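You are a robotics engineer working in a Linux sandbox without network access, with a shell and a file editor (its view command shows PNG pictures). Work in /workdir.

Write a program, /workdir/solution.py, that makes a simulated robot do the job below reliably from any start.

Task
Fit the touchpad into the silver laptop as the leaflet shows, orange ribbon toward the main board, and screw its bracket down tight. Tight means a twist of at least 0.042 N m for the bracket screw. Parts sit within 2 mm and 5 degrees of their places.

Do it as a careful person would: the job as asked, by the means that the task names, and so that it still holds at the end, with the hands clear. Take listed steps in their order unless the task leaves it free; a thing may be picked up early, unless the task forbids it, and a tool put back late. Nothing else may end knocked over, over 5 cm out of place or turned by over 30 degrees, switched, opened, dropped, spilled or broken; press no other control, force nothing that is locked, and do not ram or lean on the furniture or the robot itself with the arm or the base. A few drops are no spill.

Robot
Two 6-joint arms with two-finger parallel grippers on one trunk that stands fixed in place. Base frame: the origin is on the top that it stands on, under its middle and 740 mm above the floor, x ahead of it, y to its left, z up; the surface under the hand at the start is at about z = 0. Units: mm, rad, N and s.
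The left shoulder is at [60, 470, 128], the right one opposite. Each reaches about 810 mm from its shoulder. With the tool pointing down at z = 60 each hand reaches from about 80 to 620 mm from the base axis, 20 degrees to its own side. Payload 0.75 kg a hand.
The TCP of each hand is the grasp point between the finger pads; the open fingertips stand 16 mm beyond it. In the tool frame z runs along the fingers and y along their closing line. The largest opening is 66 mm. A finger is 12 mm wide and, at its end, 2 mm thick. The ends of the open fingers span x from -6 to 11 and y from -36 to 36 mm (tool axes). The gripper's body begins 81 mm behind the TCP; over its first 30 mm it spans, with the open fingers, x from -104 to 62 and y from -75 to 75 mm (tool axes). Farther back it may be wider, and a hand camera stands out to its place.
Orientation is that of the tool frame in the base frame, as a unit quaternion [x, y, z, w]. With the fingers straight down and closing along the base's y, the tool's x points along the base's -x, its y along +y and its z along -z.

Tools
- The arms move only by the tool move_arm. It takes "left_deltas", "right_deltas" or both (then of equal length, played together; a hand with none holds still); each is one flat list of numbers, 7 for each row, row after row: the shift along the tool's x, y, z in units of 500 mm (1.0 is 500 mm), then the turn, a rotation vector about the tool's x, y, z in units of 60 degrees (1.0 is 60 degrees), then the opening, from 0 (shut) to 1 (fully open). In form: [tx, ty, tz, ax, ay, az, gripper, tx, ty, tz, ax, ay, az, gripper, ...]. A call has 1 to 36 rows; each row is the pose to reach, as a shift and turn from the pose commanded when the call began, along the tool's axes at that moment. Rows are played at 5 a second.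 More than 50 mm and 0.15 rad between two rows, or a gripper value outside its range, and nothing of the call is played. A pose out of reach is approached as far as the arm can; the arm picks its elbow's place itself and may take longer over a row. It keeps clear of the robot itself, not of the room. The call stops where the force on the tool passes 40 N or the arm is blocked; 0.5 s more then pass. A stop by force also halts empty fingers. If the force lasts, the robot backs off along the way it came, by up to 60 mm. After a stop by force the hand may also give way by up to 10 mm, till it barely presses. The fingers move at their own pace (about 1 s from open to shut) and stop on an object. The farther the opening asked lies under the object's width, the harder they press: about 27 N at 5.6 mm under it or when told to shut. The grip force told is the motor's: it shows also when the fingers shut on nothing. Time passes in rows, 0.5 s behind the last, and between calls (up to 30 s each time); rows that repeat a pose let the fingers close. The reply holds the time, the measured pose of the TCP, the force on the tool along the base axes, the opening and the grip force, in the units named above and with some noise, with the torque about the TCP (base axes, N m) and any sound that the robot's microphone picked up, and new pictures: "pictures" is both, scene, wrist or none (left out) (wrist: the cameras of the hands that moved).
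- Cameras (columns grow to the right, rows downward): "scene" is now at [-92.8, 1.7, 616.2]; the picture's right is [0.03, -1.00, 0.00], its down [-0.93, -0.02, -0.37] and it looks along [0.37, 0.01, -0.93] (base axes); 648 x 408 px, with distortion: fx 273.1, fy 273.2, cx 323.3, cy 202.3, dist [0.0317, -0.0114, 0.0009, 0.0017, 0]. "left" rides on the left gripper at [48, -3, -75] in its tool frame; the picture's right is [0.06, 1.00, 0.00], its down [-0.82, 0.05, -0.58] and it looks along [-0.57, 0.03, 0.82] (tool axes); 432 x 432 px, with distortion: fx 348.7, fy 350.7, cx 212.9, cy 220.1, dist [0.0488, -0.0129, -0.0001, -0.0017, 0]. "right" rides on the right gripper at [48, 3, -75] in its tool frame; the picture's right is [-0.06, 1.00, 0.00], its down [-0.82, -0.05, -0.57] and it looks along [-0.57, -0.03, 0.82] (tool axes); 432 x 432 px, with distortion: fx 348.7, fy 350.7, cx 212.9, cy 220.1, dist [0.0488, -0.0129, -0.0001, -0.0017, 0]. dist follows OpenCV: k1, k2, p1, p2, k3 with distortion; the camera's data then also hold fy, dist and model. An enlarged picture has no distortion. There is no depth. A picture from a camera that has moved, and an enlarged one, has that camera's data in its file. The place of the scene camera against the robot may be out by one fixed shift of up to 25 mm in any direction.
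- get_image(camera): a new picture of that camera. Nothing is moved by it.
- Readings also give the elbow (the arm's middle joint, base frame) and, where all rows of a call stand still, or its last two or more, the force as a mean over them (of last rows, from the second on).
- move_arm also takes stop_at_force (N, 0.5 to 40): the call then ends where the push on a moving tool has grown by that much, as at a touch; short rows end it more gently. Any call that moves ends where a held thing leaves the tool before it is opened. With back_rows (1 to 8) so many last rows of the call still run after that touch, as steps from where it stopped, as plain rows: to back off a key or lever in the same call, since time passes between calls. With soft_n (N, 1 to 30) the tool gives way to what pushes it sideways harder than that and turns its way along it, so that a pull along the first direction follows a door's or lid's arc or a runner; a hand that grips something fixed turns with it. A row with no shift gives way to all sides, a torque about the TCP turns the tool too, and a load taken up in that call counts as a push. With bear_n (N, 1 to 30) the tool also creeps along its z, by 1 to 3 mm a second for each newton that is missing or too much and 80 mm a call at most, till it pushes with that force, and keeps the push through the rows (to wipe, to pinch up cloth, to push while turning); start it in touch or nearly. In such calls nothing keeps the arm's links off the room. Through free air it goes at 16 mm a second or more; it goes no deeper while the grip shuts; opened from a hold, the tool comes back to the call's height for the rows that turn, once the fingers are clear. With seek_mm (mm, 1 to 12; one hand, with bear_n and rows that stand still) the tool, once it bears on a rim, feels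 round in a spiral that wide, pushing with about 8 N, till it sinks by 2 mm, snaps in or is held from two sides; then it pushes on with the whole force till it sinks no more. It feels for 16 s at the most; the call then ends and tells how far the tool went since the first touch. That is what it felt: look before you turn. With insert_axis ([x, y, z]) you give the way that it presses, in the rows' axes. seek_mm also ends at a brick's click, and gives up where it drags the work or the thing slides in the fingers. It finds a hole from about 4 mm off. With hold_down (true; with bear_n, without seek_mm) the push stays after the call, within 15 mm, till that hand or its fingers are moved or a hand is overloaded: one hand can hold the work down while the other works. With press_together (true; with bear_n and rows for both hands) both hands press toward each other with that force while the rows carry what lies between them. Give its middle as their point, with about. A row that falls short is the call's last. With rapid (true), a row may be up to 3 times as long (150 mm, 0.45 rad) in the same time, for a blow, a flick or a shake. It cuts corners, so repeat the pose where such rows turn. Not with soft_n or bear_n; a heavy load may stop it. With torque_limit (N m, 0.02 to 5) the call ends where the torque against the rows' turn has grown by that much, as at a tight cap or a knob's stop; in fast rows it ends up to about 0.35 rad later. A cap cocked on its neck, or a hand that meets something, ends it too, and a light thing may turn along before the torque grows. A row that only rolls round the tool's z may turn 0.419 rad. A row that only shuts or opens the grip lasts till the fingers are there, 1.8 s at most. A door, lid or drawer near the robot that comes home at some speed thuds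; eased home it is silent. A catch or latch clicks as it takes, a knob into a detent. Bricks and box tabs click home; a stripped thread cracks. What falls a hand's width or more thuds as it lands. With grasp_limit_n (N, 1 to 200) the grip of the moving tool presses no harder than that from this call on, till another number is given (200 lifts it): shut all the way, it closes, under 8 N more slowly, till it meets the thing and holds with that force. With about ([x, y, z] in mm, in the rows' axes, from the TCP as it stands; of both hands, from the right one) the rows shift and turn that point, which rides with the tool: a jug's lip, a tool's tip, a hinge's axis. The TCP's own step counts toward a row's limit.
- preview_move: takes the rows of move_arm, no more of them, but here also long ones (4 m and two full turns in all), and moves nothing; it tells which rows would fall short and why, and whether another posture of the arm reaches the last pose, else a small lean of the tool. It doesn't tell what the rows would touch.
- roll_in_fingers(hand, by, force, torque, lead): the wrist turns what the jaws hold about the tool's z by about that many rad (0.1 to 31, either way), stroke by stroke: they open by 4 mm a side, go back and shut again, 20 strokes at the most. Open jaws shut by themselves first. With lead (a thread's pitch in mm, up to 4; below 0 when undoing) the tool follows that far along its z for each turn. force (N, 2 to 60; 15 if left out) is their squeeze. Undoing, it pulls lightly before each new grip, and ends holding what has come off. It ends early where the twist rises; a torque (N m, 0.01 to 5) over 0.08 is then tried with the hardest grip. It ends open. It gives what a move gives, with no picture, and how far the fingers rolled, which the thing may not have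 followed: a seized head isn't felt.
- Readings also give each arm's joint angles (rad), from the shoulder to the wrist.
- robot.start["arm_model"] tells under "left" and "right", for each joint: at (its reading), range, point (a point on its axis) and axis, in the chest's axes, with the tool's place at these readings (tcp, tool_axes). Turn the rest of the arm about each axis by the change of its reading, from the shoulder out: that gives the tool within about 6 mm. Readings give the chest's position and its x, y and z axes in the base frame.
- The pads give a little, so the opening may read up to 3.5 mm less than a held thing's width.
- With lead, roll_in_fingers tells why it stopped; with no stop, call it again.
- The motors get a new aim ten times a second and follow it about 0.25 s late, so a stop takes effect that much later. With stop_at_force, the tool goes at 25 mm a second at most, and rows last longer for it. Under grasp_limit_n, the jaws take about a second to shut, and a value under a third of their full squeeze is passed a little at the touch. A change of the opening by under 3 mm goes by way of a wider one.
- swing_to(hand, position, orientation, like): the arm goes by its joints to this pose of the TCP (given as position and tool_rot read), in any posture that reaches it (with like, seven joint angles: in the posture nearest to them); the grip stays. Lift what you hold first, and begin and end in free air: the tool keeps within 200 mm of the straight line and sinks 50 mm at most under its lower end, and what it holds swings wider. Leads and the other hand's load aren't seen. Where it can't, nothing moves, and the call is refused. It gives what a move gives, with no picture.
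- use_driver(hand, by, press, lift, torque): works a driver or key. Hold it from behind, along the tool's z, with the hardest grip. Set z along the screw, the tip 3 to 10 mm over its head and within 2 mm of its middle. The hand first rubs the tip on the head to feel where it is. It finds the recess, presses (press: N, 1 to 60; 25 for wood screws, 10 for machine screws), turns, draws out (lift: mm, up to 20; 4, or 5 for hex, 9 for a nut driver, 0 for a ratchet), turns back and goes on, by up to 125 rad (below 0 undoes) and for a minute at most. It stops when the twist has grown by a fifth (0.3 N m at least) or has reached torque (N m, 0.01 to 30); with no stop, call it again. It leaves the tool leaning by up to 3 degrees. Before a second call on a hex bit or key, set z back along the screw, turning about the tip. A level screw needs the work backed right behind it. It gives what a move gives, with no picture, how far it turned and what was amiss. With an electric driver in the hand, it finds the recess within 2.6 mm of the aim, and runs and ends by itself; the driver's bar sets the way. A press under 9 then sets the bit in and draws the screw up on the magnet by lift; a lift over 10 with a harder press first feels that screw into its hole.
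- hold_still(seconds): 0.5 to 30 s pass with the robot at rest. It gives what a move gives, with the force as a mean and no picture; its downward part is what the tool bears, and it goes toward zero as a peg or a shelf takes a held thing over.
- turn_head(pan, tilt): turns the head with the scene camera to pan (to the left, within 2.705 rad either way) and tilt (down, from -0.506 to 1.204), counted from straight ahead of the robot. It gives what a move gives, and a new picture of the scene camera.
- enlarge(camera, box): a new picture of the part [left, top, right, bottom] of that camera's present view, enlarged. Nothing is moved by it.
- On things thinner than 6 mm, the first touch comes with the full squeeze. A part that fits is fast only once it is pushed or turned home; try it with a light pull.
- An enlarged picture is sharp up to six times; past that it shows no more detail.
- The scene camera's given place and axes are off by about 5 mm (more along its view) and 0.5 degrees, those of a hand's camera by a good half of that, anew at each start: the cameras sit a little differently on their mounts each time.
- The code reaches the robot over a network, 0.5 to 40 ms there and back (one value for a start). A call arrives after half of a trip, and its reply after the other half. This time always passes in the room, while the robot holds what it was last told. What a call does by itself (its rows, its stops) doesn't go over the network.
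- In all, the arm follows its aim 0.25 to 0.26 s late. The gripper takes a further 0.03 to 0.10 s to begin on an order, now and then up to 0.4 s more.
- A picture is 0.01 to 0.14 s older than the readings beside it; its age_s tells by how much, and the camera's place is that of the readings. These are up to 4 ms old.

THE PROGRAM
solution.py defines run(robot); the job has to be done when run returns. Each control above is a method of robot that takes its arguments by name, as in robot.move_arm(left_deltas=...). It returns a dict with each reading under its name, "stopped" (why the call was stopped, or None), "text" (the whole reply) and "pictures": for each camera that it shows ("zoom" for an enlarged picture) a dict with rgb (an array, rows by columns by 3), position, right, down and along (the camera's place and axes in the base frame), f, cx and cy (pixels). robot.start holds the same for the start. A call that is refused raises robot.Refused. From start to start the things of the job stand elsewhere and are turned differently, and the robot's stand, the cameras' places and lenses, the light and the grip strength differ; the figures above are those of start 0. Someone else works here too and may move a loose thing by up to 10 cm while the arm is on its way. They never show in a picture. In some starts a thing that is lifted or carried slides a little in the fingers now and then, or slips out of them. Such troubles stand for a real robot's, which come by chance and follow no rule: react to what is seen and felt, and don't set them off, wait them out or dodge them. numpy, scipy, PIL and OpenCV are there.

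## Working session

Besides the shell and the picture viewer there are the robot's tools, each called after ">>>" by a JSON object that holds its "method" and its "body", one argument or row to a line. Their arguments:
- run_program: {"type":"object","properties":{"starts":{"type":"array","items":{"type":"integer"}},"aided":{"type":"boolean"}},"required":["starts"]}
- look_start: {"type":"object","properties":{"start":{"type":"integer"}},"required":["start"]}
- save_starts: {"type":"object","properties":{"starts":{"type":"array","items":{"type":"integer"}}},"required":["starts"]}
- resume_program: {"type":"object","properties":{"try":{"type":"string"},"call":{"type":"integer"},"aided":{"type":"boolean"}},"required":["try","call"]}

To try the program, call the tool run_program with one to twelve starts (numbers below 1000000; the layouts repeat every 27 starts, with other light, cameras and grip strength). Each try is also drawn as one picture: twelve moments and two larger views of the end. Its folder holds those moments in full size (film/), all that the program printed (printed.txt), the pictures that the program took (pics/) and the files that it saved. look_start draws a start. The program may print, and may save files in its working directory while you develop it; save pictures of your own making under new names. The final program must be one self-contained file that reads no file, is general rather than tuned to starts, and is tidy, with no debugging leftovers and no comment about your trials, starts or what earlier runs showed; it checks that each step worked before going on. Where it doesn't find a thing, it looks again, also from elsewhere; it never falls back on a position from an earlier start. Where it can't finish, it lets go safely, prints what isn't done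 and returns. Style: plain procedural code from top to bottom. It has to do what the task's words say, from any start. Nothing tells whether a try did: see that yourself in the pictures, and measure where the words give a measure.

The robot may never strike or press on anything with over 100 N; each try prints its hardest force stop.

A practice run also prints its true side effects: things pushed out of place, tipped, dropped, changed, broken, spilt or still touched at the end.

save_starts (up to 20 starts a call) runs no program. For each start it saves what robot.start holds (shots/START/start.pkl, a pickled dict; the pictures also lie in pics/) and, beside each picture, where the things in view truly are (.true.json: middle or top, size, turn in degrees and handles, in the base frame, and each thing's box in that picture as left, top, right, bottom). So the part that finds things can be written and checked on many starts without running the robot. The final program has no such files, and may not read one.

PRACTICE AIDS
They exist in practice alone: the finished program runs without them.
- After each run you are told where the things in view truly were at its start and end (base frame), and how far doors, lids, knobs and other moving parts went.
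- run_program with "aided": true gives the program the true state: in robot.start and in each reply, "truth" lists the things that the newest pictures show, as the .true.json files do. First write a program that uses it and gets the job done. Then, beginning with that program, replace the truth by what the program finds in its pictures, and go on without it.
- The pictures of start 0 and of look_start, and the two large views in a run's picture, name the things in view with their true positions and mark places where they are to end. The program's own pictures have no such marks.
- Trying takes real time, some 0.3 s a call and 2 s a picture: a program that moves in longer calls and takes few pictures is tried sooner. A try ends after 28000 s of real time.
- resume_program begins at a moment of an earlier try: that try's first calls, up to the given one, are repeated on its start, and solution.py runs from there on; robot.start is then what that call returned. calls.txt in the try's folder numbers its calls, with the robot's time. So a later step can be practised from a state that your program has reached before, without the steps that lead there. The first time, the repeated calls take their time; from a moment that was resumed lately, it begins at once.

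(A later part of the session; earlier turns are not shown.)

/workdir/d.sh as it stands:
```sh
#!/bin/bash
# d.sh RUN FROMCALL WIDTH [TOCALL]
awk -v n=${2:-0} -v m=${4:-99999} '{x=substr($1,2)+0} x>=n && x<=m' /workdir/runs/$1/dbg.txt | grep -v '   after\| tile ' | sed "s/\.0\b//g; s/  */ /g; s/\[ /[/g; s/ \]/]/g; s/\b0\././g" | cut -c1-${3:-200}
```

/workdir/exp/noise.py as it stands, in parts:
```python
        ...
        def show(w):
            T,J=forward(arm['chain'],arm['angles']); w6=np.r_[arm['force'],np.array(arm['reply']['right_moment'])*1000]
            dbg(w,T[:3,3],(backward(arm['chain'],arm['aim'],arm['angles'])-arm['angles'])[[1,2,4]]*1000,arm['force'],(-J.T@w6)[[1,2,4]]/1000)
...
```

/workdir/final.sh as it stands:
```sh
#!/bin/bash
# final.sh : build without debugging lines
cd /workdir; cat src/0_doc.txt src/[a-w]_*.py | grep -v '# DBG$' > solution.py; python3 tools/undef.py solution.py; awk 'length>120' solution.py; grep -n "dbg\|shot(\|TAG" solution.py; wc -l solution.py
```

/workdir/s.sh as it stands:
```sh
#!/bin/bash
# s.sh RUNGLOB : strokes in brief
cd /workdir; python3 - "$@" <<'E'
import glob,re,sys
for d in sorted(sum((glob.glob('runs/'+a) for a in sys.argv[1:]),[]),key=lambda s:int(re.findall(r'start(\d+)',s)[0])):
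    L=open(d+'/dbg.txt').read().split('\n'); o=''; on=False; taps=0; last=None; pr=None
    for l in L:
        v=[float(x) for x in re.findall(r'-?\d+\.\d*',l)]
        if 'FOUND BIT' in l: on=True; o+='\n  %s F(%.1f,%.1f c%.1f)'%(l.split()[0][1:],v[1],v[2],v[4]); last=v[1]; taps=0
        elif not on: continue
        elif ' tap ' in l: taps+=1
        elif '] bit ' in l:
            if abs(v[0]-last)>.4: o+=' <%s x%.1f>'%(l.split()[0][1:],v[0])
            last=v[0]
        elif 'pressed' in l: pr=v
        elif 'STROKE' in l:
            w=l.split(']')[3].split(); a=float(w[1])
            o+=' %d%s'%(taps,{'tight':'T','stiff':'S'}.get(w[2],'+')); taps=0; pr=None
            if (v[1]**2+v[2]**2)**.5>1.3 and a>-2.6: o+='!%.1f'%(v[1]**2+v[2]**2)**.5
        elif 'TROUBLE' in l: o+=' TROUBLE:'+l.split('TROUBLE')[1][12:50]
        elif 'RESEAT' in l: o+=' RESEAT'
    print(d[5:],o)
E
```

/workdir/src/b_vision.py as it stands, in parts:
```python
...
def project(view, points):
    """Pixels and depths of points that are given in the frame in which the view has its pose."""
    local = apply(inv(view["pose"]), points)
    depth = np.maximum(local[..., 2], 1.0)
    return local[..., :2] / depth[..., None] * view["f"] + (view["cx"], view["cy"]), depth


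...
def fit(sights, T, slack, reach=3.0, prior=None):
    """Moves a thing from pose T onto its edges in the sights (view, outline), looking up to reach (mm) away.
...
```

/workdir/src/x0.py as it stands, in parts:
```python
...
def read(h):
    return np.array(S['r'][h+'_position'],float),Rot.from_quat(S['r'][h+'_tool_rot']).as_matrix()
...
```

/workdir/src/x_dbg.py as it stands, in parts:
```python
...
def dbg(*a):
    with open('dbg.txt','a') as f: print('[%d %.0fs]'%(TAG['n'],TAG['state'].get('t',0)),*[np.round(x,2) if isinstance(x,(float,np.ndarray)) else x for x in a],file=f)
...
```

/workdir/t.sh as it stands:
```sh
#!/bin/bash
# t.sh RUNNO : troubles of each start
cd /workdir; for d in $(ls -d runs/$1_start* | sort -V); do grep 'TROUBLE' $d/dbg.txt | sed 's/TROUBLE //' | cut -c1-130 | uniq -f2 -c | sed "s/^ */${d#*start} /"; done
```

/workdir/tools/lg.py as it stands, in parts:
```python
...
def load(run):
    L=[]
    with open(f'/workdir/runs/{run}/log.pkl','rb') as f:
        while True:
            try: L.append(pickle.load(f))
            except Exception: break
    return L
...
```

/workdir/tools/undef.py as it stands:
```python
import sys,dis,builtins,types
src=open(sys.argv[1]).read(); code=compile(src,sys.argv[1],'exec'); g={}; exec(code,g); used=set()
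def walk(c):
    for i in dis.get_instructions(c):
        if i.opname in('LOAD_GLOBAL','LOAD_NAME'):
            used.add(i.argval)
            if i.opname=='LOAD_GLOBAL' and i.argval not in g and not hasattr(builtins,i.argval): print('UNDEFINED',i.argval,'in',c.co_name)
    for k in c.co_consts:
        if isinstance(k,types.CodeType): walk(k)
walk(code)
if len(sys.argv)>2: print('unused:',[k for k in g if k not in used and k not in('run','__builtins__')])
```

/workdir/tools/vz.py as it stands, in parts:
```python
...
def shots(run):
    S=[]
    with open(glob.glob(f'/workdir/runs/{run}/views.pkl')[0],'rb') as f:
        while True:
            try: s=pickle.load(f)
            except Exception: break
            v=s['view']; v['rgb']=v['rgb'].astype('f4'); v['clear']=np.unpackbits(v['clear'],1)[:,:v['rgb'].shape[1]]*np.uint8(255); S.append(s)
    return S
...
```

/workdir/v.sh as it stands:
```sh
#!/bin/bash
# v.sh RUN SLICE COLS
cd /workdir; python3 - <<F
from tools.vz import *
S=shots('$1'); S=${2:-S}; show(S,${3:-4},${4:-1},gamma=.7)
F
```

>>> {"method": "run_program", "body": {
  "starts": [47,48,49,53,54,55,56,57,58,59,60,61],
  "aided": true
}}

```text
start 47: the program ran to its end; ended at 1103 s after 757 calls; force stops 0; side effects: none; picture: runs/068_start47/film.png
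truly, at the start (base frame, mm): green touchpad middle [302.0, 369.0, 14.0], turned -59.0 degrees; touchpad bracket middle [223.0, 327.0, 16.0], turned -64.0 degrees; small screwdriver middle [226.0, -237.0, 76.0], turned -93.0 degrees; leaflet middle [497.0, -32.0, 133.0], turned -82.0 degrees; silver laptop middle [208.0, 30.0, 10.0], turned -90.0 degrees; duct tape middle [530.0, -390.0, 24.0], turned -90.0 degrees; screwdriver stand middle [225.0, -236.0, 23.0], turned -93.0 degrees; parts board middle [262.0, 348.0, 6.0], turned -62.0 degrees; screw rack middle [95.0, -285.0, 7.0], turned -81.0 degrees; blue drive carton middle [250.0, -560.0, 9.0], turned -95.0 degrees; mug middle [520.0, 430.0, 48.0], turned 60.0 degrees
truly, at the end (base frame, mm): green touchpad middle [140.0, 31.0, 11.0], turned -90.0 degrees; touchpad bracket middle [140.0, 31.0, 18.0], turned -90.0 degrees; small screwdriver middle [224.0, -237.0, 76.0], turned -95.0 degrees; parts board middle [262.0, 348.0, 6.0], turned -62.0 degrees; screwdriver stand middle [224.0, -237.0, 23.0], turned -93.0 degrees; screw rack middle [95.0, -284.0, 7.0], turned -81.0 degrees; mug middle [520.0, 430.0, 48.0], turned 60.0 degrees; duct tape middle [530.0, -390.0, 24.0], turned -90.0 degrees; blue drive carton middle [250.0, -560.0, 9.0], turned -95.0 degrees; silver laptop middle [209.0, 31.0, 10.0], turned -90.0 degrees; leaflet middle [497.0, -32.0, 133.0], turned -82.0 degrees; green memory carton middle [110.0, -570.0, 9.0], turned -86.0 degrees
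truly, parts that move: flat brown box left front ear turns from 90 (shut) to 0 (open) degrees: -0 at the start, -0 to -0 on the way, -0 at the end; flat brown box left side turns from 90 (shut) to 0 (open) degrees: 0 at the start, 0 to 0 on the way, 0 at the end; flat brown box left back ear turns from 90 (shut) to 0 (open) degrees: 0 at the start, 0 to 0 on the way, 0 at the end
The touchpad and its bracket are in, and the four screws are tight.

start 48: the program ran to its end; ended at 1134 s after 778 calls; force stops 0; side effects: none; picture: runs/068_start48/film.png
truly, at the start (base frame, mm): green touchpad middle [287.0, 302.0, 14.0], turned -101.0 degrees; touchpad bracket middle [200.0, 325.0, 16.0], turned -106.0 degrees; leaflet middle [480.0, -74.0, 133.0], turned -93.0 degrees; small screwdriver middle [284.0, -200.0, 76.0], turned -117.0 degrees; silver laptop middle [208.0, 30.0, 10.0], turned -90.0 degrees; duct tape middle [530.0, -390.0, 24.0], turned -90.0 degrees; screwdriver stand middle [283.0, -199.0, 23.0], turned -117.0 degrees; parts board middle [244.0, 313.0, 6.0], turned -104.0 degrees; blue drive carton middle [250.0, -560.0, 9.0], turned -95.0 degrees; screw rack middle [79.0, -251.0, 7.0], turned -62.0 degrees
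truly, at the end (base frame, mm): green touchpad middle [140.0, 30.0, 11.0], turned -90.0 degrees; touchpad bracket middle [140.0, 30.0, 18.0], turned -90.0 degrees; small screwdriver middle [283.0, -200.0, 76.0], turned -120.0 degrees; parts board middle [244.0, 313.0, 6.0], turned -104.0 degrees; screwdriver stand middle [283.0, -199.0, 23.0], turned -117.0 degrees; screw rack middle [79.0, -251.0, 7.0], turned -63.0 degrees; mug middle [520.0, 430.0, 48.0], turned 60.0 degrees; leaflet middle [480.0, -74.0, 133.0], turned -93.0 degrees; blue drive carton middle [250.0, -560.0, 9.0], turned -95.0 degrees; duct tape middle [530.0, -390.0, 24.0], turned -90.0 degrees; silver laptop middle [209.0, 31.0, 10.0], turned -90.0 degrees; green memory carton middle [110.0, -570.0, 9.0], turned -86.0 degrees
truly, parts that move: flat brown box left side turns from 90 (shut) to 0 (open) degrees: 0 at the start, 0 to 0 on the way, 0 at the end; flat brown box left back ear turns from 90 (shut) to 0 (open) degrees: 0 at the start, 0 to 0 on the way, 0 at the end
The touchpad and its bracket are in, and the four screws are tight.

start 49: the program ran to its end; ended at 1135 s after 811 calls; force stops 0; side effects: none; picture: runs/068_start49/film.png
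truly, at the start (base frame, mm): green touchpad middle [108.0, 329.0, 14.0], turned -85.0 degrees; touchpad bracket middle [18.0, 325.0, 16.0], turned -90.0 degrees; leaflet middle [493.0, 64.0, 133.0], turned -80.0 degrees; small screwdriver middle [354.0, -252.0, 76.0], turned -102.0 degrees; silver laptop middle [208.0, 30.0, 10.0], turned -90.0 degrees; screwdriver stand middle [354.0, -251.0, 23.0], turned -102.0 degrees; screw rack middle [172.0, -268.0, 7.0], turned -93.0 degrees; duct tape middle [530.0, -390.0, 24.0], turned -90.0 degrees; mug middle [520.0, 430.0, 48.0], turned 60.0 degrees; parts board middle [63.0, 327.0, 6.0], turned -88.0 degrees
truly, at the end (base frame, mm): green touchpad middle [139.0, 30.0, 11.0], turned -90.0 degrees; touchpad bracket middle [139.0, 30.0, 18.0], turned -90.0 degrees; small screwdriver middle [353.0, -251.0, 76.0], turned -99.0 degrees; screwdriver stand middle [354.0, -250.0, 23.0], turned -102.0 degrees; screw rack middle [173.0, -268.0, 7.0], turned -94.0 degrees; mug middle [520.0, 430.0, 48.0], turned 60.0 degrees; duct tape middle [530.0, -390.0, 24.0], turned -90.0 degrees; parts board middle [63.0, 326.0, 6.0], turned -88.0 degrees; leaflet middle [493.0, 64.0, 133.0], turned -80.0 degrees; blue drive carton middle [250.0, -560.0, 9.0], turned -95.0 degrees; silver laptop middle [208.0, 30.0, 10.0], turned -90.0 degrees; green memory carton middle [110.0, -570.0, 9.0], turned -86.0 degrees
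truly, parts that move: flat brown box left side turns from 90 (shut) to 0 (open) degrees: 0 at the start, 0 to 0 on the way, 0 at the end; flat brown box left back ear turns from 90 (shut) to 0 (open) degrees: 0 at the start, 0 to 0 on the way, 0 at the end; flat brown box left front ear turns from 90 (shut) to 0 (open) degrees: -0 at the start, -0 to -0 on the way, -0 at the end
The touchpad and its bracket are in, and the four screws are tight.

start 53: the program ran to its end; ended at 1228 s after 868 calls; force stops 0; side effects: none; picture: runs/068_start53/film.png
truly, at the start (base frame, mm): green touchpad middle [292.0, 357.0, 14.0], turned -95.0 degrees; touchpad bracket middle [203.0, 370.0, 16.0], turned -100.0 degrees; leaflet middle [497.0, 7.0, 133.0], turned -92.0 degrees; small screwdriver middle [208.0, -216.0, 76.0], turned -100.0 degrees; silver laptop middle [208.0, 30.0, 10.0], turned -90.0 degrees; screwdriver stand middle [207.0, -215.0, 23.0], turned -100.0 degrees; screw rack middle [115.0, -295.0, 7.0], turned -102.0 degrees; duct tape middle [530.0, -390.0, 24.0], turned -90.0 degrees; parts board middle [248.0, 364.0, 6.0], turned -98.0 degrees
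truly, at the end (base frame, mm): green touchpad middle [139.0, 29.0, 11.0], turned -90.0 degrees; touchpad bracket middle [139.0, 29.0, 18.0], turned -90.0 degrees; small screwdriver middle [208.0, -216.0, 76.0], turned -101.0 degrees; parts board middle [248.0, 364.0, 6.0], turned -98.0 degrees; screwdriver stand middle [208.0, -215.0, 23.0], turned -100.0 degrees; screw rack middle [115.0, -295.0, 7.0], turned -102.0 degrees; mug middle [520.0, 430.0, 48.0], turned 60.0 degrees; duct tape middle [530.0, -390.0, 24.0], turned -90.0 degrees; blue drive carton middle [250.0, -560.0, 9.0], turned -95.0 degrees; silver laptop middle [208.0, 29.0, 10.0], turned -90.0 degrees; leaflet middle [497.0, 7.0, 133.0], turned -92.0 degrees; green memory carton middle [110.0, -570.0, 9.0], turned -86.0 degrees
truly, parts that move: flat brown box left lid wing turns from 90 (shut) to 0 (open) degrees: 0 at the start, 0 to 0 on the way, 0 at the end
The touchpad and its bracket are in, and the four screws are tight.

start 54: the program ran to its end; ended at 1148 s after 827 calls; force stops 0; side effects: none; picture: runs/068_start54/film.png
truly, at the start (base frame, mm): green touchpad middle [277.0, 342.0, 14.0], turned -103.0 degrees; touchpad bracket middle [190.0, 367.0, 16.0], turned -108.0 degrees; leaflet middle [497.0, 49.0, 133.0], turned -97.0 degrees; small screwdriver middle [325.0, -286.0, 76.0], turned -85.0 degrees; silver laptop middle [208.0, 30.0, 10.0], turned -90.0 degrees; screwdriver stand middle [324.0, -285.0, 23.0], turned -85.0 degrees; parts board middle [234.0, 354.0, 6.0], turned -106.0 degrees; duct tape middle [530.0, -390.0, 24.0], turned -90.0 degrees; screw rack middle [14.0, -237.0, 7.0], turned -77.0 degrees; mug middle [520.0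, 430.0, 48.0], turned 60.0 degrees
truly, at the end (base frame, mm): green touchpad middle [139.0, 30.0, 11.0], turned -90.0 degrees; touchpad bracket middle [139.0, 30.0, 18.0], turned -90.0 degrees; small screwdriver middle [324.0, -285.0, 76.0], turned -83.0 degrees; screwdriver stand middle [325.0, -285.0, 23.0], turned -85.0 degrees; parts board middle [234.0, 354.0, 6.0], turned -106.0 degrees; mug middle [520.0, 430.0, 48.0], turned 60.0 degrees; duct tape middle [530.0, -390.0, 24.0], turned -90.0 degrees; blue drive carton middle [250.0, -560.0, 9.0], turned -95.0 degrees; leaflet middle [497.0, 49.0, 133.0], turned -97.0 degrees; screw rack middle [14.0, -237.0, 7.0], turned -77.0 degrees; silver laptop middle [208.0, 30.0, 10.0], turned -90.0 degrees; green memory carton middle [110.0, -570.0, 9.0], turned -86.0 degrees
truly, parts that move: flat brown box left front ear turns from 90 (shut) to 0 (open) degrees: -0 at the start, -0 to -0 on the way, -0 at the end; flat brown box left side turns from 90 (shut) to 0 (open) degrees: 0 at the start, 0 to 0 on the way, 0 at the end; flat brown box left lid wing turns from 90 (shut) to 0 (open) degrees: 0 at the start, 0 to 0 on the way, 0 at the end; flat brown box left back ear turns from 90 (shut) to 0 (open) degrees: 0 at the start, 0 to 0 on the way, 0 at the end
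The touchpad and its bracket are in, and the four screws are tight.

start 55: the program ran to its end; ended at 1018 s after 711 calls; force stops 0; side effects: none; picture: runs/068_start55/film.png
truly, at the start (base frame, mm): green touchpad middle [228.0, 311.0, 14.0], turned -78.0 degrees; touchpad bracket middle [139.0, 297.0, 16.0], turned -83.0 degrees; small screwdriver middle [297.0, -269.0, 76.0], turned -91.0 degrees; leaflet middle [455.0, -83.0, 133.0], turned -92.0 degrees; silver laptop middle [208.0, 30.0, 10.0], turned -90.0 degrees; screwdriver stand middle [296.0, -268.0, 23.0], turned -91.0 degrees; screw rack middle [165.0, -234.0, 7.0], turned -96.0 degrees; parts board middle [184.0, 304.0, 6.0], turned -81.0 degrees; duct tape middle [530.0, -390.0, 24.0], turned -90.0 degrees; mug middle [520.0, 430.0, 48.0], turned 60.0 degrees
truly, at the end (base frame, mm): green touchpad middle [139.0, 31.0, 11.0], turned -90.0 degrees; touchpad bracket middle [139.0, 31.0, 18.0], turned -90.0 degrees; small screwdriver middle [295.0, -268.0, 76.0], turned -92.0 degrees; screwdriver stand middle [295.0, -269.0, 23.0], turned -91.0 degrees; parts board middle [184.0, 304.0, 6.0], turned -81.0 degrees; screw rack middle [165.0, -234.0, 7.0], turned -96.0 degrees; leaflet middle [455.0, -83.0, 133.0], turned -92.0 degrees; mug middle [520.0, 430.0, 48.0], turned 60.0 degrees; duct tape middle [530.0, -390.0, 24.0], turned -90.0 degrees; blue drive carton middle [250.0, -560.0, 9.0], turned -95.0 degrees; silver laptop middle [208.0, 30.0, 10.0], turned -90.0 degrees; green memory carton middle [110.0, -570.0, 9.0], turned -86.0 degrees
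truly, parts that move: flat brown box left side turns from 90 (shut) to 0 (open) degrees: 0 at the start, 0 to 0 on the way, 0 at the end; flat brown box left back ear turns from 90 (shut) to 0 (open) degrees: 0 at the start, 0 to 0 on the way, 0 at the end; flat brown box left front ear turns from 90 (shut) to 0 (open) degrees: -0 at the start, -0 to -0 on the way, -0 at the end; flat brown box left lid wing turns from 90 (shut) to 0 (open) degrees: 0 at the start, 0 to 0 on the way, 0 at the end
The touchpad and its bracket are in, and the four screws are tight.

start 56: the program ran to its end; ended at 1485 s after 983 calls; force stops 0; side effects: none; picture: runs/068_start56/film.png
truly, at the start (base frame, mm): green touchpad middle [273.0, 309.0, 14.0], turned -106.0 degrees; touchpad bracket middle [188.0, 338.0, 16.0], turned -111.0 degrees; small screwdriver middle [281.0, -270.0, 76.0], turned -116.0 degrees; leaflet middle [471.0, -24.0, 133.0], turned -97.0 degrees; silver laptop middle [208.0, 30.0, 10.0], turned -90.0 degrees; screwdriver stand middle [281.0, -269.0, 23.0], turned -116.0 degrees; parts board middle [231.0, 323.0, 6.0], turned -109.0 degrees; mug middle [520.0, 430.0, 48.0], turned 60.0 degrees; screw rack middle [44.0, -226.0, 7.0], turned -99.0 degrees; duct tape middle [530.0, -390.0, 24.0], turned -90.0 degrees
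truly, at the end (base frame, mm): green touchpad middle [139.0, 29.0, 11.0], turned -90.0 degrees; touchpad bracket middle [139.0, 29.0, 18.0], turned -90.0 degrees; small screwdriver middle [280.0, -270.0, 76.0], turned -118.0 degrees; screwdriver stand middle [280.0, -270.0, 23.0], turned -116.0 degrees; parts board middle [231.0, 323.0, 6.0], turned -109.0 degrees; mug middle [520.0, 430.0, 48.0], turned 60.0 degrees; duct tape middle [530.0, -390.0, 24.0], turned -90.0 degrees; screw rack middle [44.0, -226.0, 7.0], turned -99.0 degrees; leaflet middle [471.0, -24.0, 133.0], turned -97.0 degrees; blue drive carton middle [250.0, -560.0, 9.0], turned -95.0 degrees; silver laptop middle [208.0, 29.0, 10.0], turned -90.0 degrees; green memory carton middle [110.0, -570.0, 9.0], turned -86.0 degrees
truly, parts that move: flat brown box left front ear turns from 90 (shut) to 0 (open) degrees: -0 at the start, -0 to -0 on the way, -0 at the end; flat brown box left side turns from 90 (shut) to 0 (open) degrees: 0 at the start, 0 to 0 on the way, 0 at the end; flat brown box left back ear turns from 90 (shut) to 0 (open) degrees: 0 at the start, 0 to 0 on the way, 0 at the end; flat brown box left lid wing turns from 90 (shut) to 0 (open) degrees: 0 at the start, 0 to 0 on the way, 0 at the end
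The touchpad and its bracket are in, and the four screws are tight.

start 57: the program ran to its end; ended at 1032 s after 734 calls; force stops 0; side effects: none; picture: runs/068_start57/film.png
truly, at the start (base frame, mm): green touchpad middle [266.0, 362.0, 14.0], turned -85.0 degrees; touchpad bracket middle [176.0, 359.0, 16.0], turned -90.0 degrees; leaflet middle [496.0, -5.0, 133.0], turned -94.0 degrees; small screwdriver middle [326.0, -292.0, 76.0], turned -93.0 degrees; silver laptop middle [208.0, 30.0, 10.0], turned -90.0 degrees; screwdriver stand middle [326.0, -292.0, 23.0], turned -93.0 degrees; parts board middle [221.0, 361.0, 6.0], turned -88.0 degrees; screw rack middle [87.0, -260.0, 7.0], turned -62.0 degrees; mug middle [520.0, 430.0, 48.0], turned 60.0 degrees; duct tape middle [530.0, -390.0, 24.0], turned -90.0 degrees
truly, at the end (base frame, mm): green touchpad middle [139.0, 30.0, 11.0], turned -90.0 degrees; touchpad bracket middle [139.0, 30.0, 18.0], turned -90.0 degrees; small screwdriver middle [327.0, -291.0, 76.0], turned -97.0 degrees; screwdriver stand middle [326.0, -291.0, 23.0], turned -93.0 degrees; parts board middle [221.0, 361.0, 6.0], turned -88.0 degrees; mug middle [520.0, 430.0, 48.0], turned 60.0 degrees; duct tape middle [530.0, -390.0, 24.0], turned -90.0 degrees; screw rack middle [87.0, -260.0, 7.0], turned -62.0 degrees; blue drive carton middle [250.0, -560.0, 9.0], turned -95.0 degrees; leaflet middle [496.0, -5.0, 133.0], turned -94.0 degrees; silver laptop middle [208.0, 30.0, 10.0], turned -90.0 degrees; green memory carton middle [110.0, -570.0, 9.0], turned -86.0 degrees
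truly, parts that move: flat brown box left lid wing turns from 90 (shut) to 0 (open) degrees: 0 at the start, 0 to 0 on the way, 0 at the end
The touchpad and its bracket are in, and the four screws are tight.

start 58: the program ran to its end; ended at 1018 s after 712 calls; force stops 0; side effects: none; picture: runs/068_start58/film.png
truly, at the start (base frame, mm): green touchpad middle [283.0, 310.0, 14.0], turned -96.0 degrees; touchpad bracket middle [194.0, 324.0, 16.0], turned -101.0 degrees; leaflet middle [457.0, -34.0, 133.0], turned -91.0 degrees; small screwdriver middle [214.0, -189.0, 76.0], turned -78.0 degrees; silver laptop middle [208.0, 30.0, 10.0], turned -90.0 degrees; screwdriver stand middle [213.0, -188.0, 23.0], turned -78.0 degrees; parts board middle [238.0, 317.0, 6.0], turned -99.0 degrees; duct tape middle [530.0, -390.0, 24.0], turned -90.0 degrees; screw rack middle [101.0, -243.0, 7.0], turned -65.0 degrees; mug middle [520.0, 430.0, 48.0], turned 60.0 degrees; blue drive carton middle [250.0, -560.0, 9.0], turned -95.0 degrees
truly, at the end (base frame, mm): green touchpad middle [139.0, 30.0, 11.0], turned -90.0 degrees; touchpad bracket middle [138.0, 30.0, 18.0], turned -90.0 degrees; small screwdriver middle [214.0, -188.0, 76.0], turned -78.0 degrees; parts board middle [238.0, 317.0, 6.0], turned -99.0 degrees; screwdriver stand middle [214.0, -188.0, 23.0], turned -78.0 degrees; screw rack middle [101.0, -242.0, 7.0], turned -64.0 degrees; mug middle [520.0, 430.0, 48.0], turned 60.0 degrees; duct tape middle [530.0, -390.0, 24.0], turned -90.0 degrees; leaflet middle [457.0, -34.0, 133.0], turned -91.0 degrees; blue drive carton middle [250.0, -560.0, 9.0], turned -95.0 degrees; silver laptop middle [208.0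, 30.0, 10.0], turned -90.0 degrees; green memory carton middle [110.0, -570.0, 9.0], turned -86.0 degrees
truly, parts that move: flat brown box left side turns from 90 (shut) to 0 (open) degrees: 0 at the start, 0 to 0 on the way, 0 at the end; flat brown box left front ear turns from 90 (shut) to 0 (open) degrees: -0 at the start, -0 to -0 on the way, -0 at the end; flat brown box left back ear turns from 90 (shut) to 0 (open) degrees: 0 at the start, 0 to 0 on the way, 0 at the end
The touchpad and its bracket are in, and the four screws are tight.

start 59: the program ran to its end; ended at 1061 s after 729 calls; force stops 0; side effects: none; picture: runs/068_start59/film.png
truly, at the start (base frame, mm): green touchpad middle [308.0, 350.0, 14.0], turned -82.0 degrees; touchpad bracket middle [219.0, 341.0, 16.0], turned -87.0 degrees; leaflet middle [458.0, 21.0, 133.0], turned -94.0 degrees; small screwdriver middle [234.0, -257.0, 76.0], turned -95.0 degrees; silver laptop middle [208.0, 30.0, 10.0], turned -90.0 degrees; screwdriver stand middle [233.0, -257.0, 23.0], turned -95.0 degrees; parts board middle [263.0, 345.0, 6.0], turned -85.0 degrees; screw rack middle [56.0, -257.0, 7.0], turned -85.0 degrees; duct tape middle [530.0, -390.0, 24.0], turned -90.0 degrees; mug middle [520.0, 430.0, 48.0], turned 60.0 degrees
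truly, at the end (base frame, mm): green touchpad middle [139.0, 30.0, 11.0], turned -90.0 degrees; touchpad bracket middle [139.0, 30.0, 18.0], turned -90.0 degrees; small screwdriver middle [234.0, -257.0, 76.0], turned -97.0 degrees; screwdriver stand middle [233.0, -257.0, 23.0], turned -95.0 degrees; parts board middle [263.0, 345.0, 6.0], turned -85.0 degrees; duct tape middle [530.0, -390.0, 24.0], turned -90.0 degrees; mug middle [520.0, 430.0, 48.0], turned 60.0 degrees; screw rack middle [56.0, -257.0, 7.0], turned -85.0 degrees; blue drive carton middle [250.0, -560.0, 9.0], turned -95.0 degrees; leaflet middle [458.0, 21.0, 133.0], turned -94.0 degrees; silver laptop middle [208.0, 30.0, 10.0], turned -90.0 degrees; green memory carton middle [110.0, -570.0, 9.0], turned -86.0 degrees
truly, parts that move: flat brown box left front ear turns from 90 (shut) to 0 (open) degrees: -0 at the start, -0 to -0 on the way, -0 at the end; flat brown box left side turns from 90 (shut) to 0 (open) degrees: 0 at the start, 0 to 0 on the way, 0 at the end; flat brown box left back ear turns from 90 (shut) to 0 (open) degrees: 0 at the start, 0 to 0 on the way, 0 at the end
The touchpad and its bracket are in, and the four screws are tight.

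start 60: the program ran to its end; ended at 1078 s after 730 calls; force stops 0; side effects: none; picture: runs/068_start60/film.png
truly, at the start (base frame, mm): green touchpad middle [129.0, 315.0, 14.0], turned -88.0 degrees; touchpad bracket middle [39.0, 317.0, 16.0], turned -93.0 degrees; leaflet middle [479.0, -70.0, 133.0], turned -91.0 degrees; small screwdriver middle [231.0, -271.0, 76.0], turned -111.0 degrees; screwdriver stand middle [231.0, -270.0, 23.0], turned -111.0 degrees; silver laptop middle [208.0, 30.0, 10.0], turned -90.0 degrees; duct tape middle [530.0, -390.0, 24.0], turned -90.0 degrees; parts board middle [84.0, 316.0, 6.0], turned -91.0 degrees; screw rack middle [39.0, -210.0, 7.0], turned -94.0 degrees; mug middle [520.0, 430.0, 48.0], turned 60.0 degrees; blue drive carton middle [250.0, -560.0, 9.0], turned -95.0 degrees
truly, at the end (base frame, mm): green touchpad middle [138.0, 25.0, 11.0], turned -89.0 degrees; touchpad bracket middle [138.0, 26.0, 18.0], turned -89.0 degrees; small screwdriver middle [231.0, -271.0, 76.0], turned -112.0 degrees; screwdriver stand middle [231.0, -270.0, 23.0], turned -111.0 degrees; parts board middle [84.0, 316.0, 6.0], turned -91.0 degrees; mug middle [520.0, 430.0, 48.0], turned 60.0 degrees; leaflet middle [479.0, -70.0, 133.0], turned -91.0 degrees; duct tape middle [530.0, -390.0, 24.0], turned -90.0 degrees; blue drive carton middle [250.0, -560.0, 9.0], turned -95.0 degrees; screw rack middle [39.0, -212.0, 7.0], turned -94.0 degrees; silver laptop middle [207.0, 26.0, 10.0], turned -89.0 degrees; green memory carton middle [110.0, -570.0, 9.0], turned -86.0 degrees
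truly, parts that move: flat brown box left front ear turns from 90 (shut) to 0 (open) degrees: -0 at the start, -0 to -0 on the way, -0 at the end; flat brown box left back ear turns from 90 (shut) to 0 (open) degrees: 0 at the start, 0 to 0 on the way, 0 at the end; flat brown box left side turns from 90 (shut) to 0 (open) degrees: 0 at the start, 0 to 0 on the way, 0 at the end; flat brown box left lid wing turns from 90 (shut) to 0 (open) degrees: 0 at the start, 0 to 0 on the way, 0 at the end
The touchpad and its bracket are in, and the four screws are tight.

start 61: the program ran to its end; ended at 1064 s after 691 calls; force stops 0; side effects: none; picture: runs/068_start61/film.png
truly, at the start (base frame, mm): green touchpad middle [253.0, 315.0, 14.0], turned -90.0 degrees; touchpad bracket middle [163.0, 320.0, 16.0], turned -95.0 degrees; leaflet middle [473.0, 48.0, 133.0], turned -89.0 degrees; silver laptop middle [208.0, 30.0, 10.0], turned -90.0 degrees; small screwdriver middle [188.0, -292.0, 76.0], turned -87.0 degrees; screwdriver stand middle [188.0, -291.0, 23.0], turned -87.0 degrees; parts board middle [208.0, 317.0, 6.0], turned -93.0 degrees; mug middle [520.0, 430.0, 48.0], turned 60.0 degrees; screw rack middle [14.0, -232.0, 7.0], turned -89.0 degrees; duct tape middle [530.0, -390.0, 24.0], turned -90.0 degrees
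truly, at the end (base frame, mm): green touchpad middle [138.0, 26.0, 11.0], turned -89.0 degrees; touchpad bracket middle [138.0, 26.0, 18.0], turned -89.0 degrees; small screwdriver middle [188.0, -290.0, 76.0], turned -90.0 degrees; screwdriver stand middle [187.0, -291.0, 23.0], turned -87.0 degrees; parts board middle [208.0, 317.0, 6.0], turned -93.0 degrees; mug middle [520.0, 430.0, 48.0], turned 60.0 degrees; duct tape middle [530.0, -390.0, 24.0], turned -90.0 degrees; leaflet middle [473.0, 48.0, 133.0], turned -89.0 degrees; blue drive carton middle [250.0, -560.0, 9.0], turned -95.0 degrees; silver laptop middle [207.0, 27.0, 10.0], turned -89.0 degrees; screw rack middle [15.0, -232.0, 7.0], turned -89.0 degrees; green memory carton middle [110.0, -570.0, 9.0], turned -86.0 degrees
truly, parts that move: flat brown box left front ear turns from 90 (shut) to 0 (open) degrees: -0 at the start, -0 to -0 on the way, -0 at the end; flat brown box left side turns from 90 (shut) to 0 (open) degrees: 0 at the start, 0 to 0 on the way, 0 at the end; flat brown box left back ear turns from 90 (shut) to 0 (open) degrees: 0 at the start, 0 to 0 on the way, 0 at the end; flat brown box left lid wing turns from 90 (shut) to 0 (open) degrees: 0 at the start, 0 to 0 on the way, 0 at the end
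The touchpad and its bracket are in, and the four screws are tight.
```

```bash
cd /workdir; ./t.sh 068; for d in runs/068_*; do echo -n "${d#*start}: "; grep 'STROKE.*tight' $d/dbg.txt | awk '{printf "%s%s ",$(NF-2),$(NF-1)}'; grep -c RESEAT $d/dbg.txt; done; ./s.sh 068_start56 068_start60 068_start61; ./final.sh
```

```text
47 1 [520 711s] drive_screw the bit did not go into the screw's head
48 1 [95 79s] fit_part the bracket slipped out of the fingers
49 1 [95 81s] fit_part the bracket slipped out of the fingers
53 2 [54 44s] fit_part the touchpad slipped out of the fingers
53 1 [368 406s] set_screw the right arm was stopped
53 1 [451 513s] drive_screw the screwdriver slid in the fingers
53 3 [582 734s] drive_screw the bit did not go into the screw's head
54 1 [521 634s] drive_screw the screwdriver slid in the fingers
56 2 [95 77s] fit_part the bracket slipped out of the fingers
56 1 [452 554s] drive_screw the screwdriver slid in the fingers
56 6 [622 816s] drive_screw the bit did not go into the screw's head
57 1 [93 74s] fit_part the bracket slipped out of the fingers
57 1 [107 85s] fit_part the fingers did not get hold of the bracket
60 5 [97 80s] fit_part the bracket was not seen in the fingers
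60 2 [375 446s] drive_screw the screwdriver slid in the fingers
47: 14]y43 14]y38 14]y44 14]y38 0
48: 14]y60 14]y59 14]y62 14]y57 0
49: 14]y52 14]y27 14]y47 14]y36 0
53: 14]y37 14]y17 14]y28 14]y35 0
54: 14]y42 14]y23 14]y26 14]y21 1
55: 14]y44 14]y30 14]y42 14]y33 0
56: 14]y15 14]y12 14]y8 14]y2 1
57: 14]y54 14]y57 14]y53 14]y61 0
58: 14]y55 14]y47 14]y58 14]y61 0
59: 14]y36 14]y23 14]y33 14]y20 0
60: 14]y24 14]y5 14]y14 14]y3 0
61: 14]y13 14]y7 14]y11 14]y3 0
068_start56 
  406 F(-1.4,1.2 c0.6) 10+ <428 x-0.8> 1+ 1+ 1+ <452 x0.8> TROUBLE: the screwdriver slid in the fingers <457 x2.2>
  457 F(2.3,1.3 c0.5) 9+ 5S!1.4 8T
  513 F(2.7,1.3 c0.3) RESEAT <559 x1.8>
  559 F(1.5,0.2 c0.5) 7+ 1+ 1+ 1+ <607 x2.2> TROUBLE: the bit did not go into the screw's h
  627 F(2.4,0.0 c0.4) TROUBLE: the bit did not go into the screw's h
  651 F(2.5,0.0 c0.3) TROUBLE: the bit did not go into the screw's h
  676 F(2.4,0.1 c0.4) TROUBLE: the bit did not go into the screw's h
  702 F(2.4,0.1 c0.4) TROUBLE: the bit did not go into the screw's h
  726 F(2.4,0.2 c0.4) TROUBLE: the bit did not go into the screw's h
  750 F(2.5,0.2 c0.4) 13+ 1S 9T
  804 F(2.5,0.1 c0.3) 8+ 1+ 1+ 1+ 1+ 1+ 1T
  880 F(2.7,-0.0 c0.4) 7+ 1+ 1+ 1+ 1+!1.3 1+ 1T
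  959 F(2.6,-0.2 c0.3)
068_start60 
  370 F(-1.4,0.8 c0.6) <375 x0.2> TROUBLE: the screwdriver slid in the fingers
  380 F(0.1,0.8 c0.6) 7+ 2+ <408 x2.6> TROUBLE: the screwdriver slid in the fingers
  414 F(2.6,0.8 c0.5) 9+ 1+ 2+ 1+ 1T
  475 F(2.7,0.6 c0.4) 7+ 2+ 1+ 1+ 1+ 1+ 1T
  550 F(2.7,0.5 c0.4) 8+ 1+ 1+ 1+ 1+ 1+ 3T
  628 F(2.8,0.4 c0.4) 8+ 1+ 2+ 1+ 1+ 1+ 1T
  704 F(2.7,0.3 c0.3)
068_start61 
  356 F(-1.2,0.5 c0.6) 9+ 1+ 1+ 1+ 1+ 1+ 1T
  434 F(-0.9,0.5 c0.6) 8+ 1+ 2+ 1+ 1+ 1+ 1T
  510 F(-0.7,0.6 c0.5) 11+ 1+ 1+ 2+ 1+ 1+ 1T
  589 F(-0.4,0.7 c0.5) 7+ 2+ 1+ 1+ 1+ 1+ 1T
  663 F(-0.2,0.7 c0.6)
1521 solution.py
```

```bash
cd /workdir; cat > /tmp/t4.py <<'E'
import os,sys; os.chdir('/workdir'); sys.path.insert(0,'.')
from tools.lg import *
import re
F=lambda s:[float(x) for x in re.findall(r'-?\d+\.\d*',s)]
for d in sorted(glob.glob('runs/%s_*'%sys.argv[1])):
    D=open(d+'/dbg.txt').read().split('\n'); o=''
    for l in D:
        if 'turned' in l: o+=' %.2f:%s'%(F(l)[0],l.split()[-2][1:])
        if 'STROKE' in l and 'tight' in l: o+=' |'
    m=[float(l.split('free')[1].split()[0]) for l in D if 'STROKE' in l and 'free' in l]
    L=load(d[5:]); g=max(l.get('right_gripper_force',0) for l in L[-200:])
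    print(d[14:],'m%.3f g%.0f'%(np.mean(m),g),o.replace(' 0.',' .').replace('-0.','-.'))
E
python3 /tmp/t4.py 068
```

```text
47 m0.006 g34  .73:56 .08:49 .09:43 | .58:59 .23:45 .09:38 | .62:59 .10:51 .12:44 | .72:53 .12:45 .10:38 |
48 m0.006 g34  1.68:73 .07:67 .11:60 | 1.56:71 .11:65 .09:59 | 1.57:75 .08:68 .13:62 | 1.62:71 .18:63 .08:57 |
49 m-0.022 g34  .78:65 .07:58 .11:52 | 1.10:41 .08:34 .11:27 | .82:60 .09:53 .11:47 | 1.04:49 .08:42 .11:36 |
53 m0.008 g34  2.24:50 .08:42 .12:37 | .87:34 .15:23 .07:17 | .56:38 .06:33 .10:28 | .63:49 .11:41 .12:35 |
54 m-0.001 g34  1.25:55 .09:48 .14:42 | 1.41:40 .19:29 .08:23 | 1.47:40 .09:33 .12:26 | 1.58:36 .12:28 .10:21 |
55 m-0.018 g31  1.02:57 .06:51 .11:44 | 1.17:43 .10:35 .09:30 | .96:58 .12:49 .11:42 | 1.18:46 .08:40 .10:33 |
56 m0.014 g30  5.50:38 1.06:28 .09:20 .12:15 | 5.48:34 .97:28 .15:19 .11:12 | 1.15:20 .08:13 .10:8 | 1.27:14 .08:6 .12:2 |
57 m0.022 g34  .95:66 .08:59 .11:54 | .78:70 .12:62 .11:57 | .87:66 .09:58 .14:53 | .64:80 .20:69 .08:61 |
58 m0.005 g34  .70:66 .06:60 .13:55 | .77:58 .07:52 .10:47 | .60:69 .08:62 .12:58 | .59:72 .07:66 .09:61 |
59 m0.013 g34  .87:51 .10:42 .11:36 | .93:40 .21:29 .08:23 | .87:46 .08:39 .11:33 | 1.06:36 .13:28 .11:20 |
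60 m0.009 g24  .87:37 .11:29 .10:24 | 2.64:21 .11:12 .13:5 | 1.01:27 .08:20 .12:14 | 1.20:17 .08:10 .11:3 |
61 m-0.003 g33  1.24:31 .22:20 .06:13 | 1.29:22 .13:14 .11:7 | 1.31:23 .07:17 .13:11 | 1.34:23 .22:11 .07:3 |
```

```bash
cd /workdir; ./d.sh 068_start56 598 110 650 | grep -v 'locate bit\|locate screwdriver' | sed 's/ [0-9]*s\]//'; ./d.sh 068_start56 755 110 772 | grep -v 'locate bit\|locate screwdriver' | sed 's/ [0-9]*s\]//'; ./v.sh 068_start56 "[s for s in S if s['name']==\"screw's head\" and 598<s['n']<660]+[s for s in S if s['n']==627][-4:-3]" 5 0.7
```

```text
[599 bit [1.62 .19 43.49] [.5 -.16 -92.5] True
[599 locate screw's head .79 1 [-.09 .17 -. -. . -.] @ [148.42 -34.73 20.32]
[600 tap 1.6 [-.13 .27 -.87] 8.2 .19
[601 pressed [-.03 -.16 -2.59] [-1.6 -5.2 10.1] .11
[602 STROKE 4.45 [-.14 .07] 1.58 [-.2 -.6 12.7] .07 2.79 free -.01 11.9 [153, -28, 15] y-69 t0
[602 pressed [-.14 .07 -2.87] [-.2 -.6 12.7] .07
[607 bit [2.25 .14 43.48] [.5 -.16 -92.51] True
[607 locate screw's head .79 .54 [1.82 .65 -. -. -. .] @ [150.15 -34.17 19.87]
[610 bit [2.24 .12 43.48] [.5 -.16 -92.51] True
[610 locate screw's head .8 .58 [1.51 .55 . -. -. .] @ [149.85 -34.26 19.88]
[613 bit [2.25 .15 43.48] [.5 -.16 -92.51] True
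[613 locate screw's head .81 .6 [1.52 .6 . . . .] @ [149.85 -34.21 19.88]
[614 tap 1.6 [.29 .05 -.22] 10.2 .08
[615 tap 1.6 [-.05 -.58 -.2] 9.5 .27
[616 tap 1.6 [.52 .14 -.21] 5.9 .14
[617 tap 1.6 [.03 .15 -.21] 8.1 .1
[618 tap 1.6 [.09 .18 -.31] 9.9 .14
[619 tap 1.6 [-.24 -.05 -.05] 7.2 .2
[620 tap 1.6 [.05 -.01 .01] 8.6 .07
[621 tap 1.6 [-.18 .49 -.42] 7.5 .1
[622 pressed [-1.58 -.75 -1.12] [-.5 .7 18.5] .04
[622 TROUBLE drive_screw the bit did not go into the screw's head
[627 bit [2.35 .13 43.48] [.5 -.16 -92.51] True
[627 bit [2.39 .13 43.48] [.44 -.16 -92.5] True
[627 FOUND BIT 1 [2.44 .03 43.48] [.37 -.01 -92.5]
[631 bit [2.41 .06 43.48] [.37 -.01 -92.5] True
[631 locate screw's head .81 .62 [.19 -.17 -. -. . .] @ [150.04 -34.39 18.6]
[632 tap -4 [-.65 -.9 4.92] 2.7 .3
[633 tap -4 [.3 -.47 3.82] 2.2 .08
[634 tap 1 [.29 .67 1.01] 11.5 .09
[635 tap .59 [-.03 -.1 .83] 10.9 .05
[636 tap -4 [-.02 .15 3.69] 3.1 .05
[637 tap 1 [-.17 .61 -.2] 8.3 .18
[638 tap 1.8 [.17 -.76 -.1] 10.6 .06
[639 tap 1.6 [.31 -.72 .1] 10.9 .11
[640 tap 1.6 [-.09 .22 .07] 8.6 .14
[641 tap 1.6 [-.09 .22 .07] 7.9 .14
[642 tap 1.6 [-.16 -.3 .19] 7 .14
[643 tap 1.6 [.61 .16 .16] 9.3 .21
[644 tap 1.6 [-.24 .13 .17] 8.5 .19
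[645 tap 1.6 [.46 .02 .08] 12.4 .23
[646 tap 1.6 [.42 .29 .07] 10 .3
[647 tap 1.6 [-.42 -.6 .17] 11.3 .16
[647 TROUBLE drive_screw the bit did not go into the screw's head
[755 tap -4 [-1.9 -.39 4.1] 1.9 .26
[756 tap 1 [.86 .37 .86] 10.5 .31
[757 tap .74 [.48 .05 .85] 9.2 .23
[758 tap -4 [.21 -.18 4.2] 3 .16
[759 tap 1 [-.04 .38 .29] 7.5 .11
[760 tap 1.31 [-.05 .52 .28] 7.7 .1
[761 tap 1.6 [-.27 -.16 -.1] 6.8 .1
[762 tap 1.6 [-.16 -.36 -.09] 6.4 .11
[763 tap 1.6 [.07 -.59 -.1] 7.5 .14
[764 tap 1.6 [.03 .37 -.29] 7.7 .07
[765 tap 1.6 [.38 .23 -.17] 8.1 .07
[766 tap 1.6 [-.53 . -.08] 7.2 .12
[767 tap 1.6 [.06 -.23 -.4] 3.7 .12
[768 pressed [-.13 .48 -.61] [.1 1.4 18.5] .17
[769 STROKE 4.16 [-.88 .85] 3.26 [2. 3.3 16.5] .2 2.79 free -.03 11.7 [153, -28, 14] y-30 t0
[769 pressed [-.88 .85 -.91] [2. 3.3 16.5] .2
```

View /tmp/a.png

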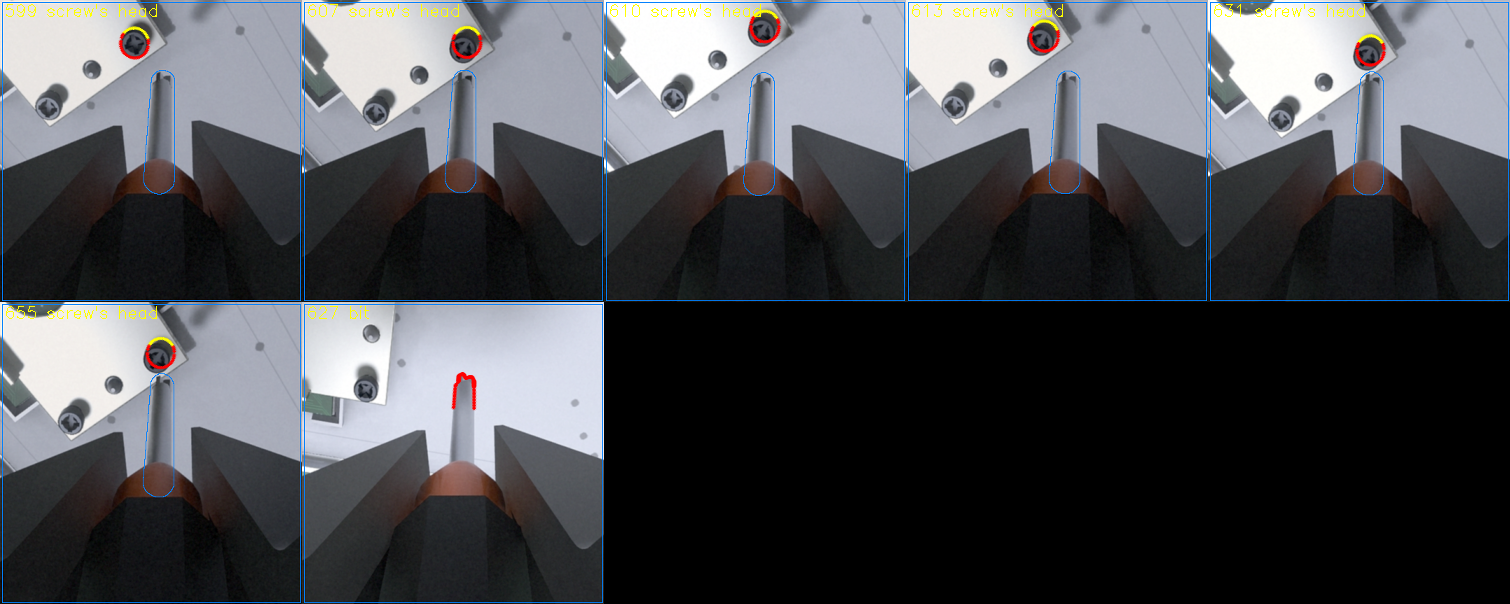

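```bash
cd /workdir; cat > /tmp/heads.py <<'E'
import os,sys; os.chdir('/workdir'); sys.path.insert(0,'.')
from tools.vz import *
H=[]
for d in sorted(glob.glob('runs/066_*')+glob.glob('runs/068_*')):
    for s in shots(d[5:]):
        if s['name']=="screw's head":
            v=s['view']; o,T=s['items'][0]; c=project(v,T[:3,3])[0].round().astype(int); x0,y0=np.clip(c-75,0,432-150)
            w=dict(v,rgb=v['rgb'][y0:y0+150,x0:x0+150].astype('u1'),clear=v['clear'][y0:y0+150,x0:x0+150].copy(),cx=v['cx']-x0,cy=v['cy']-y0)
            H.append(dict(n=s['n'],name=d[7:8]+'_'+d[14:],view=w,items=s['items']))
pickle.dump(H,open('/tmp/heads.pkl','wb')); print(len(H))
E
python3 /tmp/heads.py; python3 - <<'E'
from tools.vz import *
H=pickle.load(open('/tmp/heads.pkl','rb'))
for h in H:
    h['view']['rgb']=h['view']['rgb'].astype('f4'); o,T=h['items'][0]; h['sh']=fit([(h['view'],o)],T,[5,5,.1,.001,.001,.001],.6)[1]
sh=np.array([h['sh'] for h in H]); print(np.histogram(sh,[0,.6,.7,.8,.85,.9,.95,1.01])[0])
B=sorted(H,key=lambda h:h['sh'])
for h in B: h['name']+=' %.2f'%h['sh']
show(B[:54:3],6,1.6,gamma=.6)
E
```

```text
976
[ 38  27   3   0   2  42 864]
```

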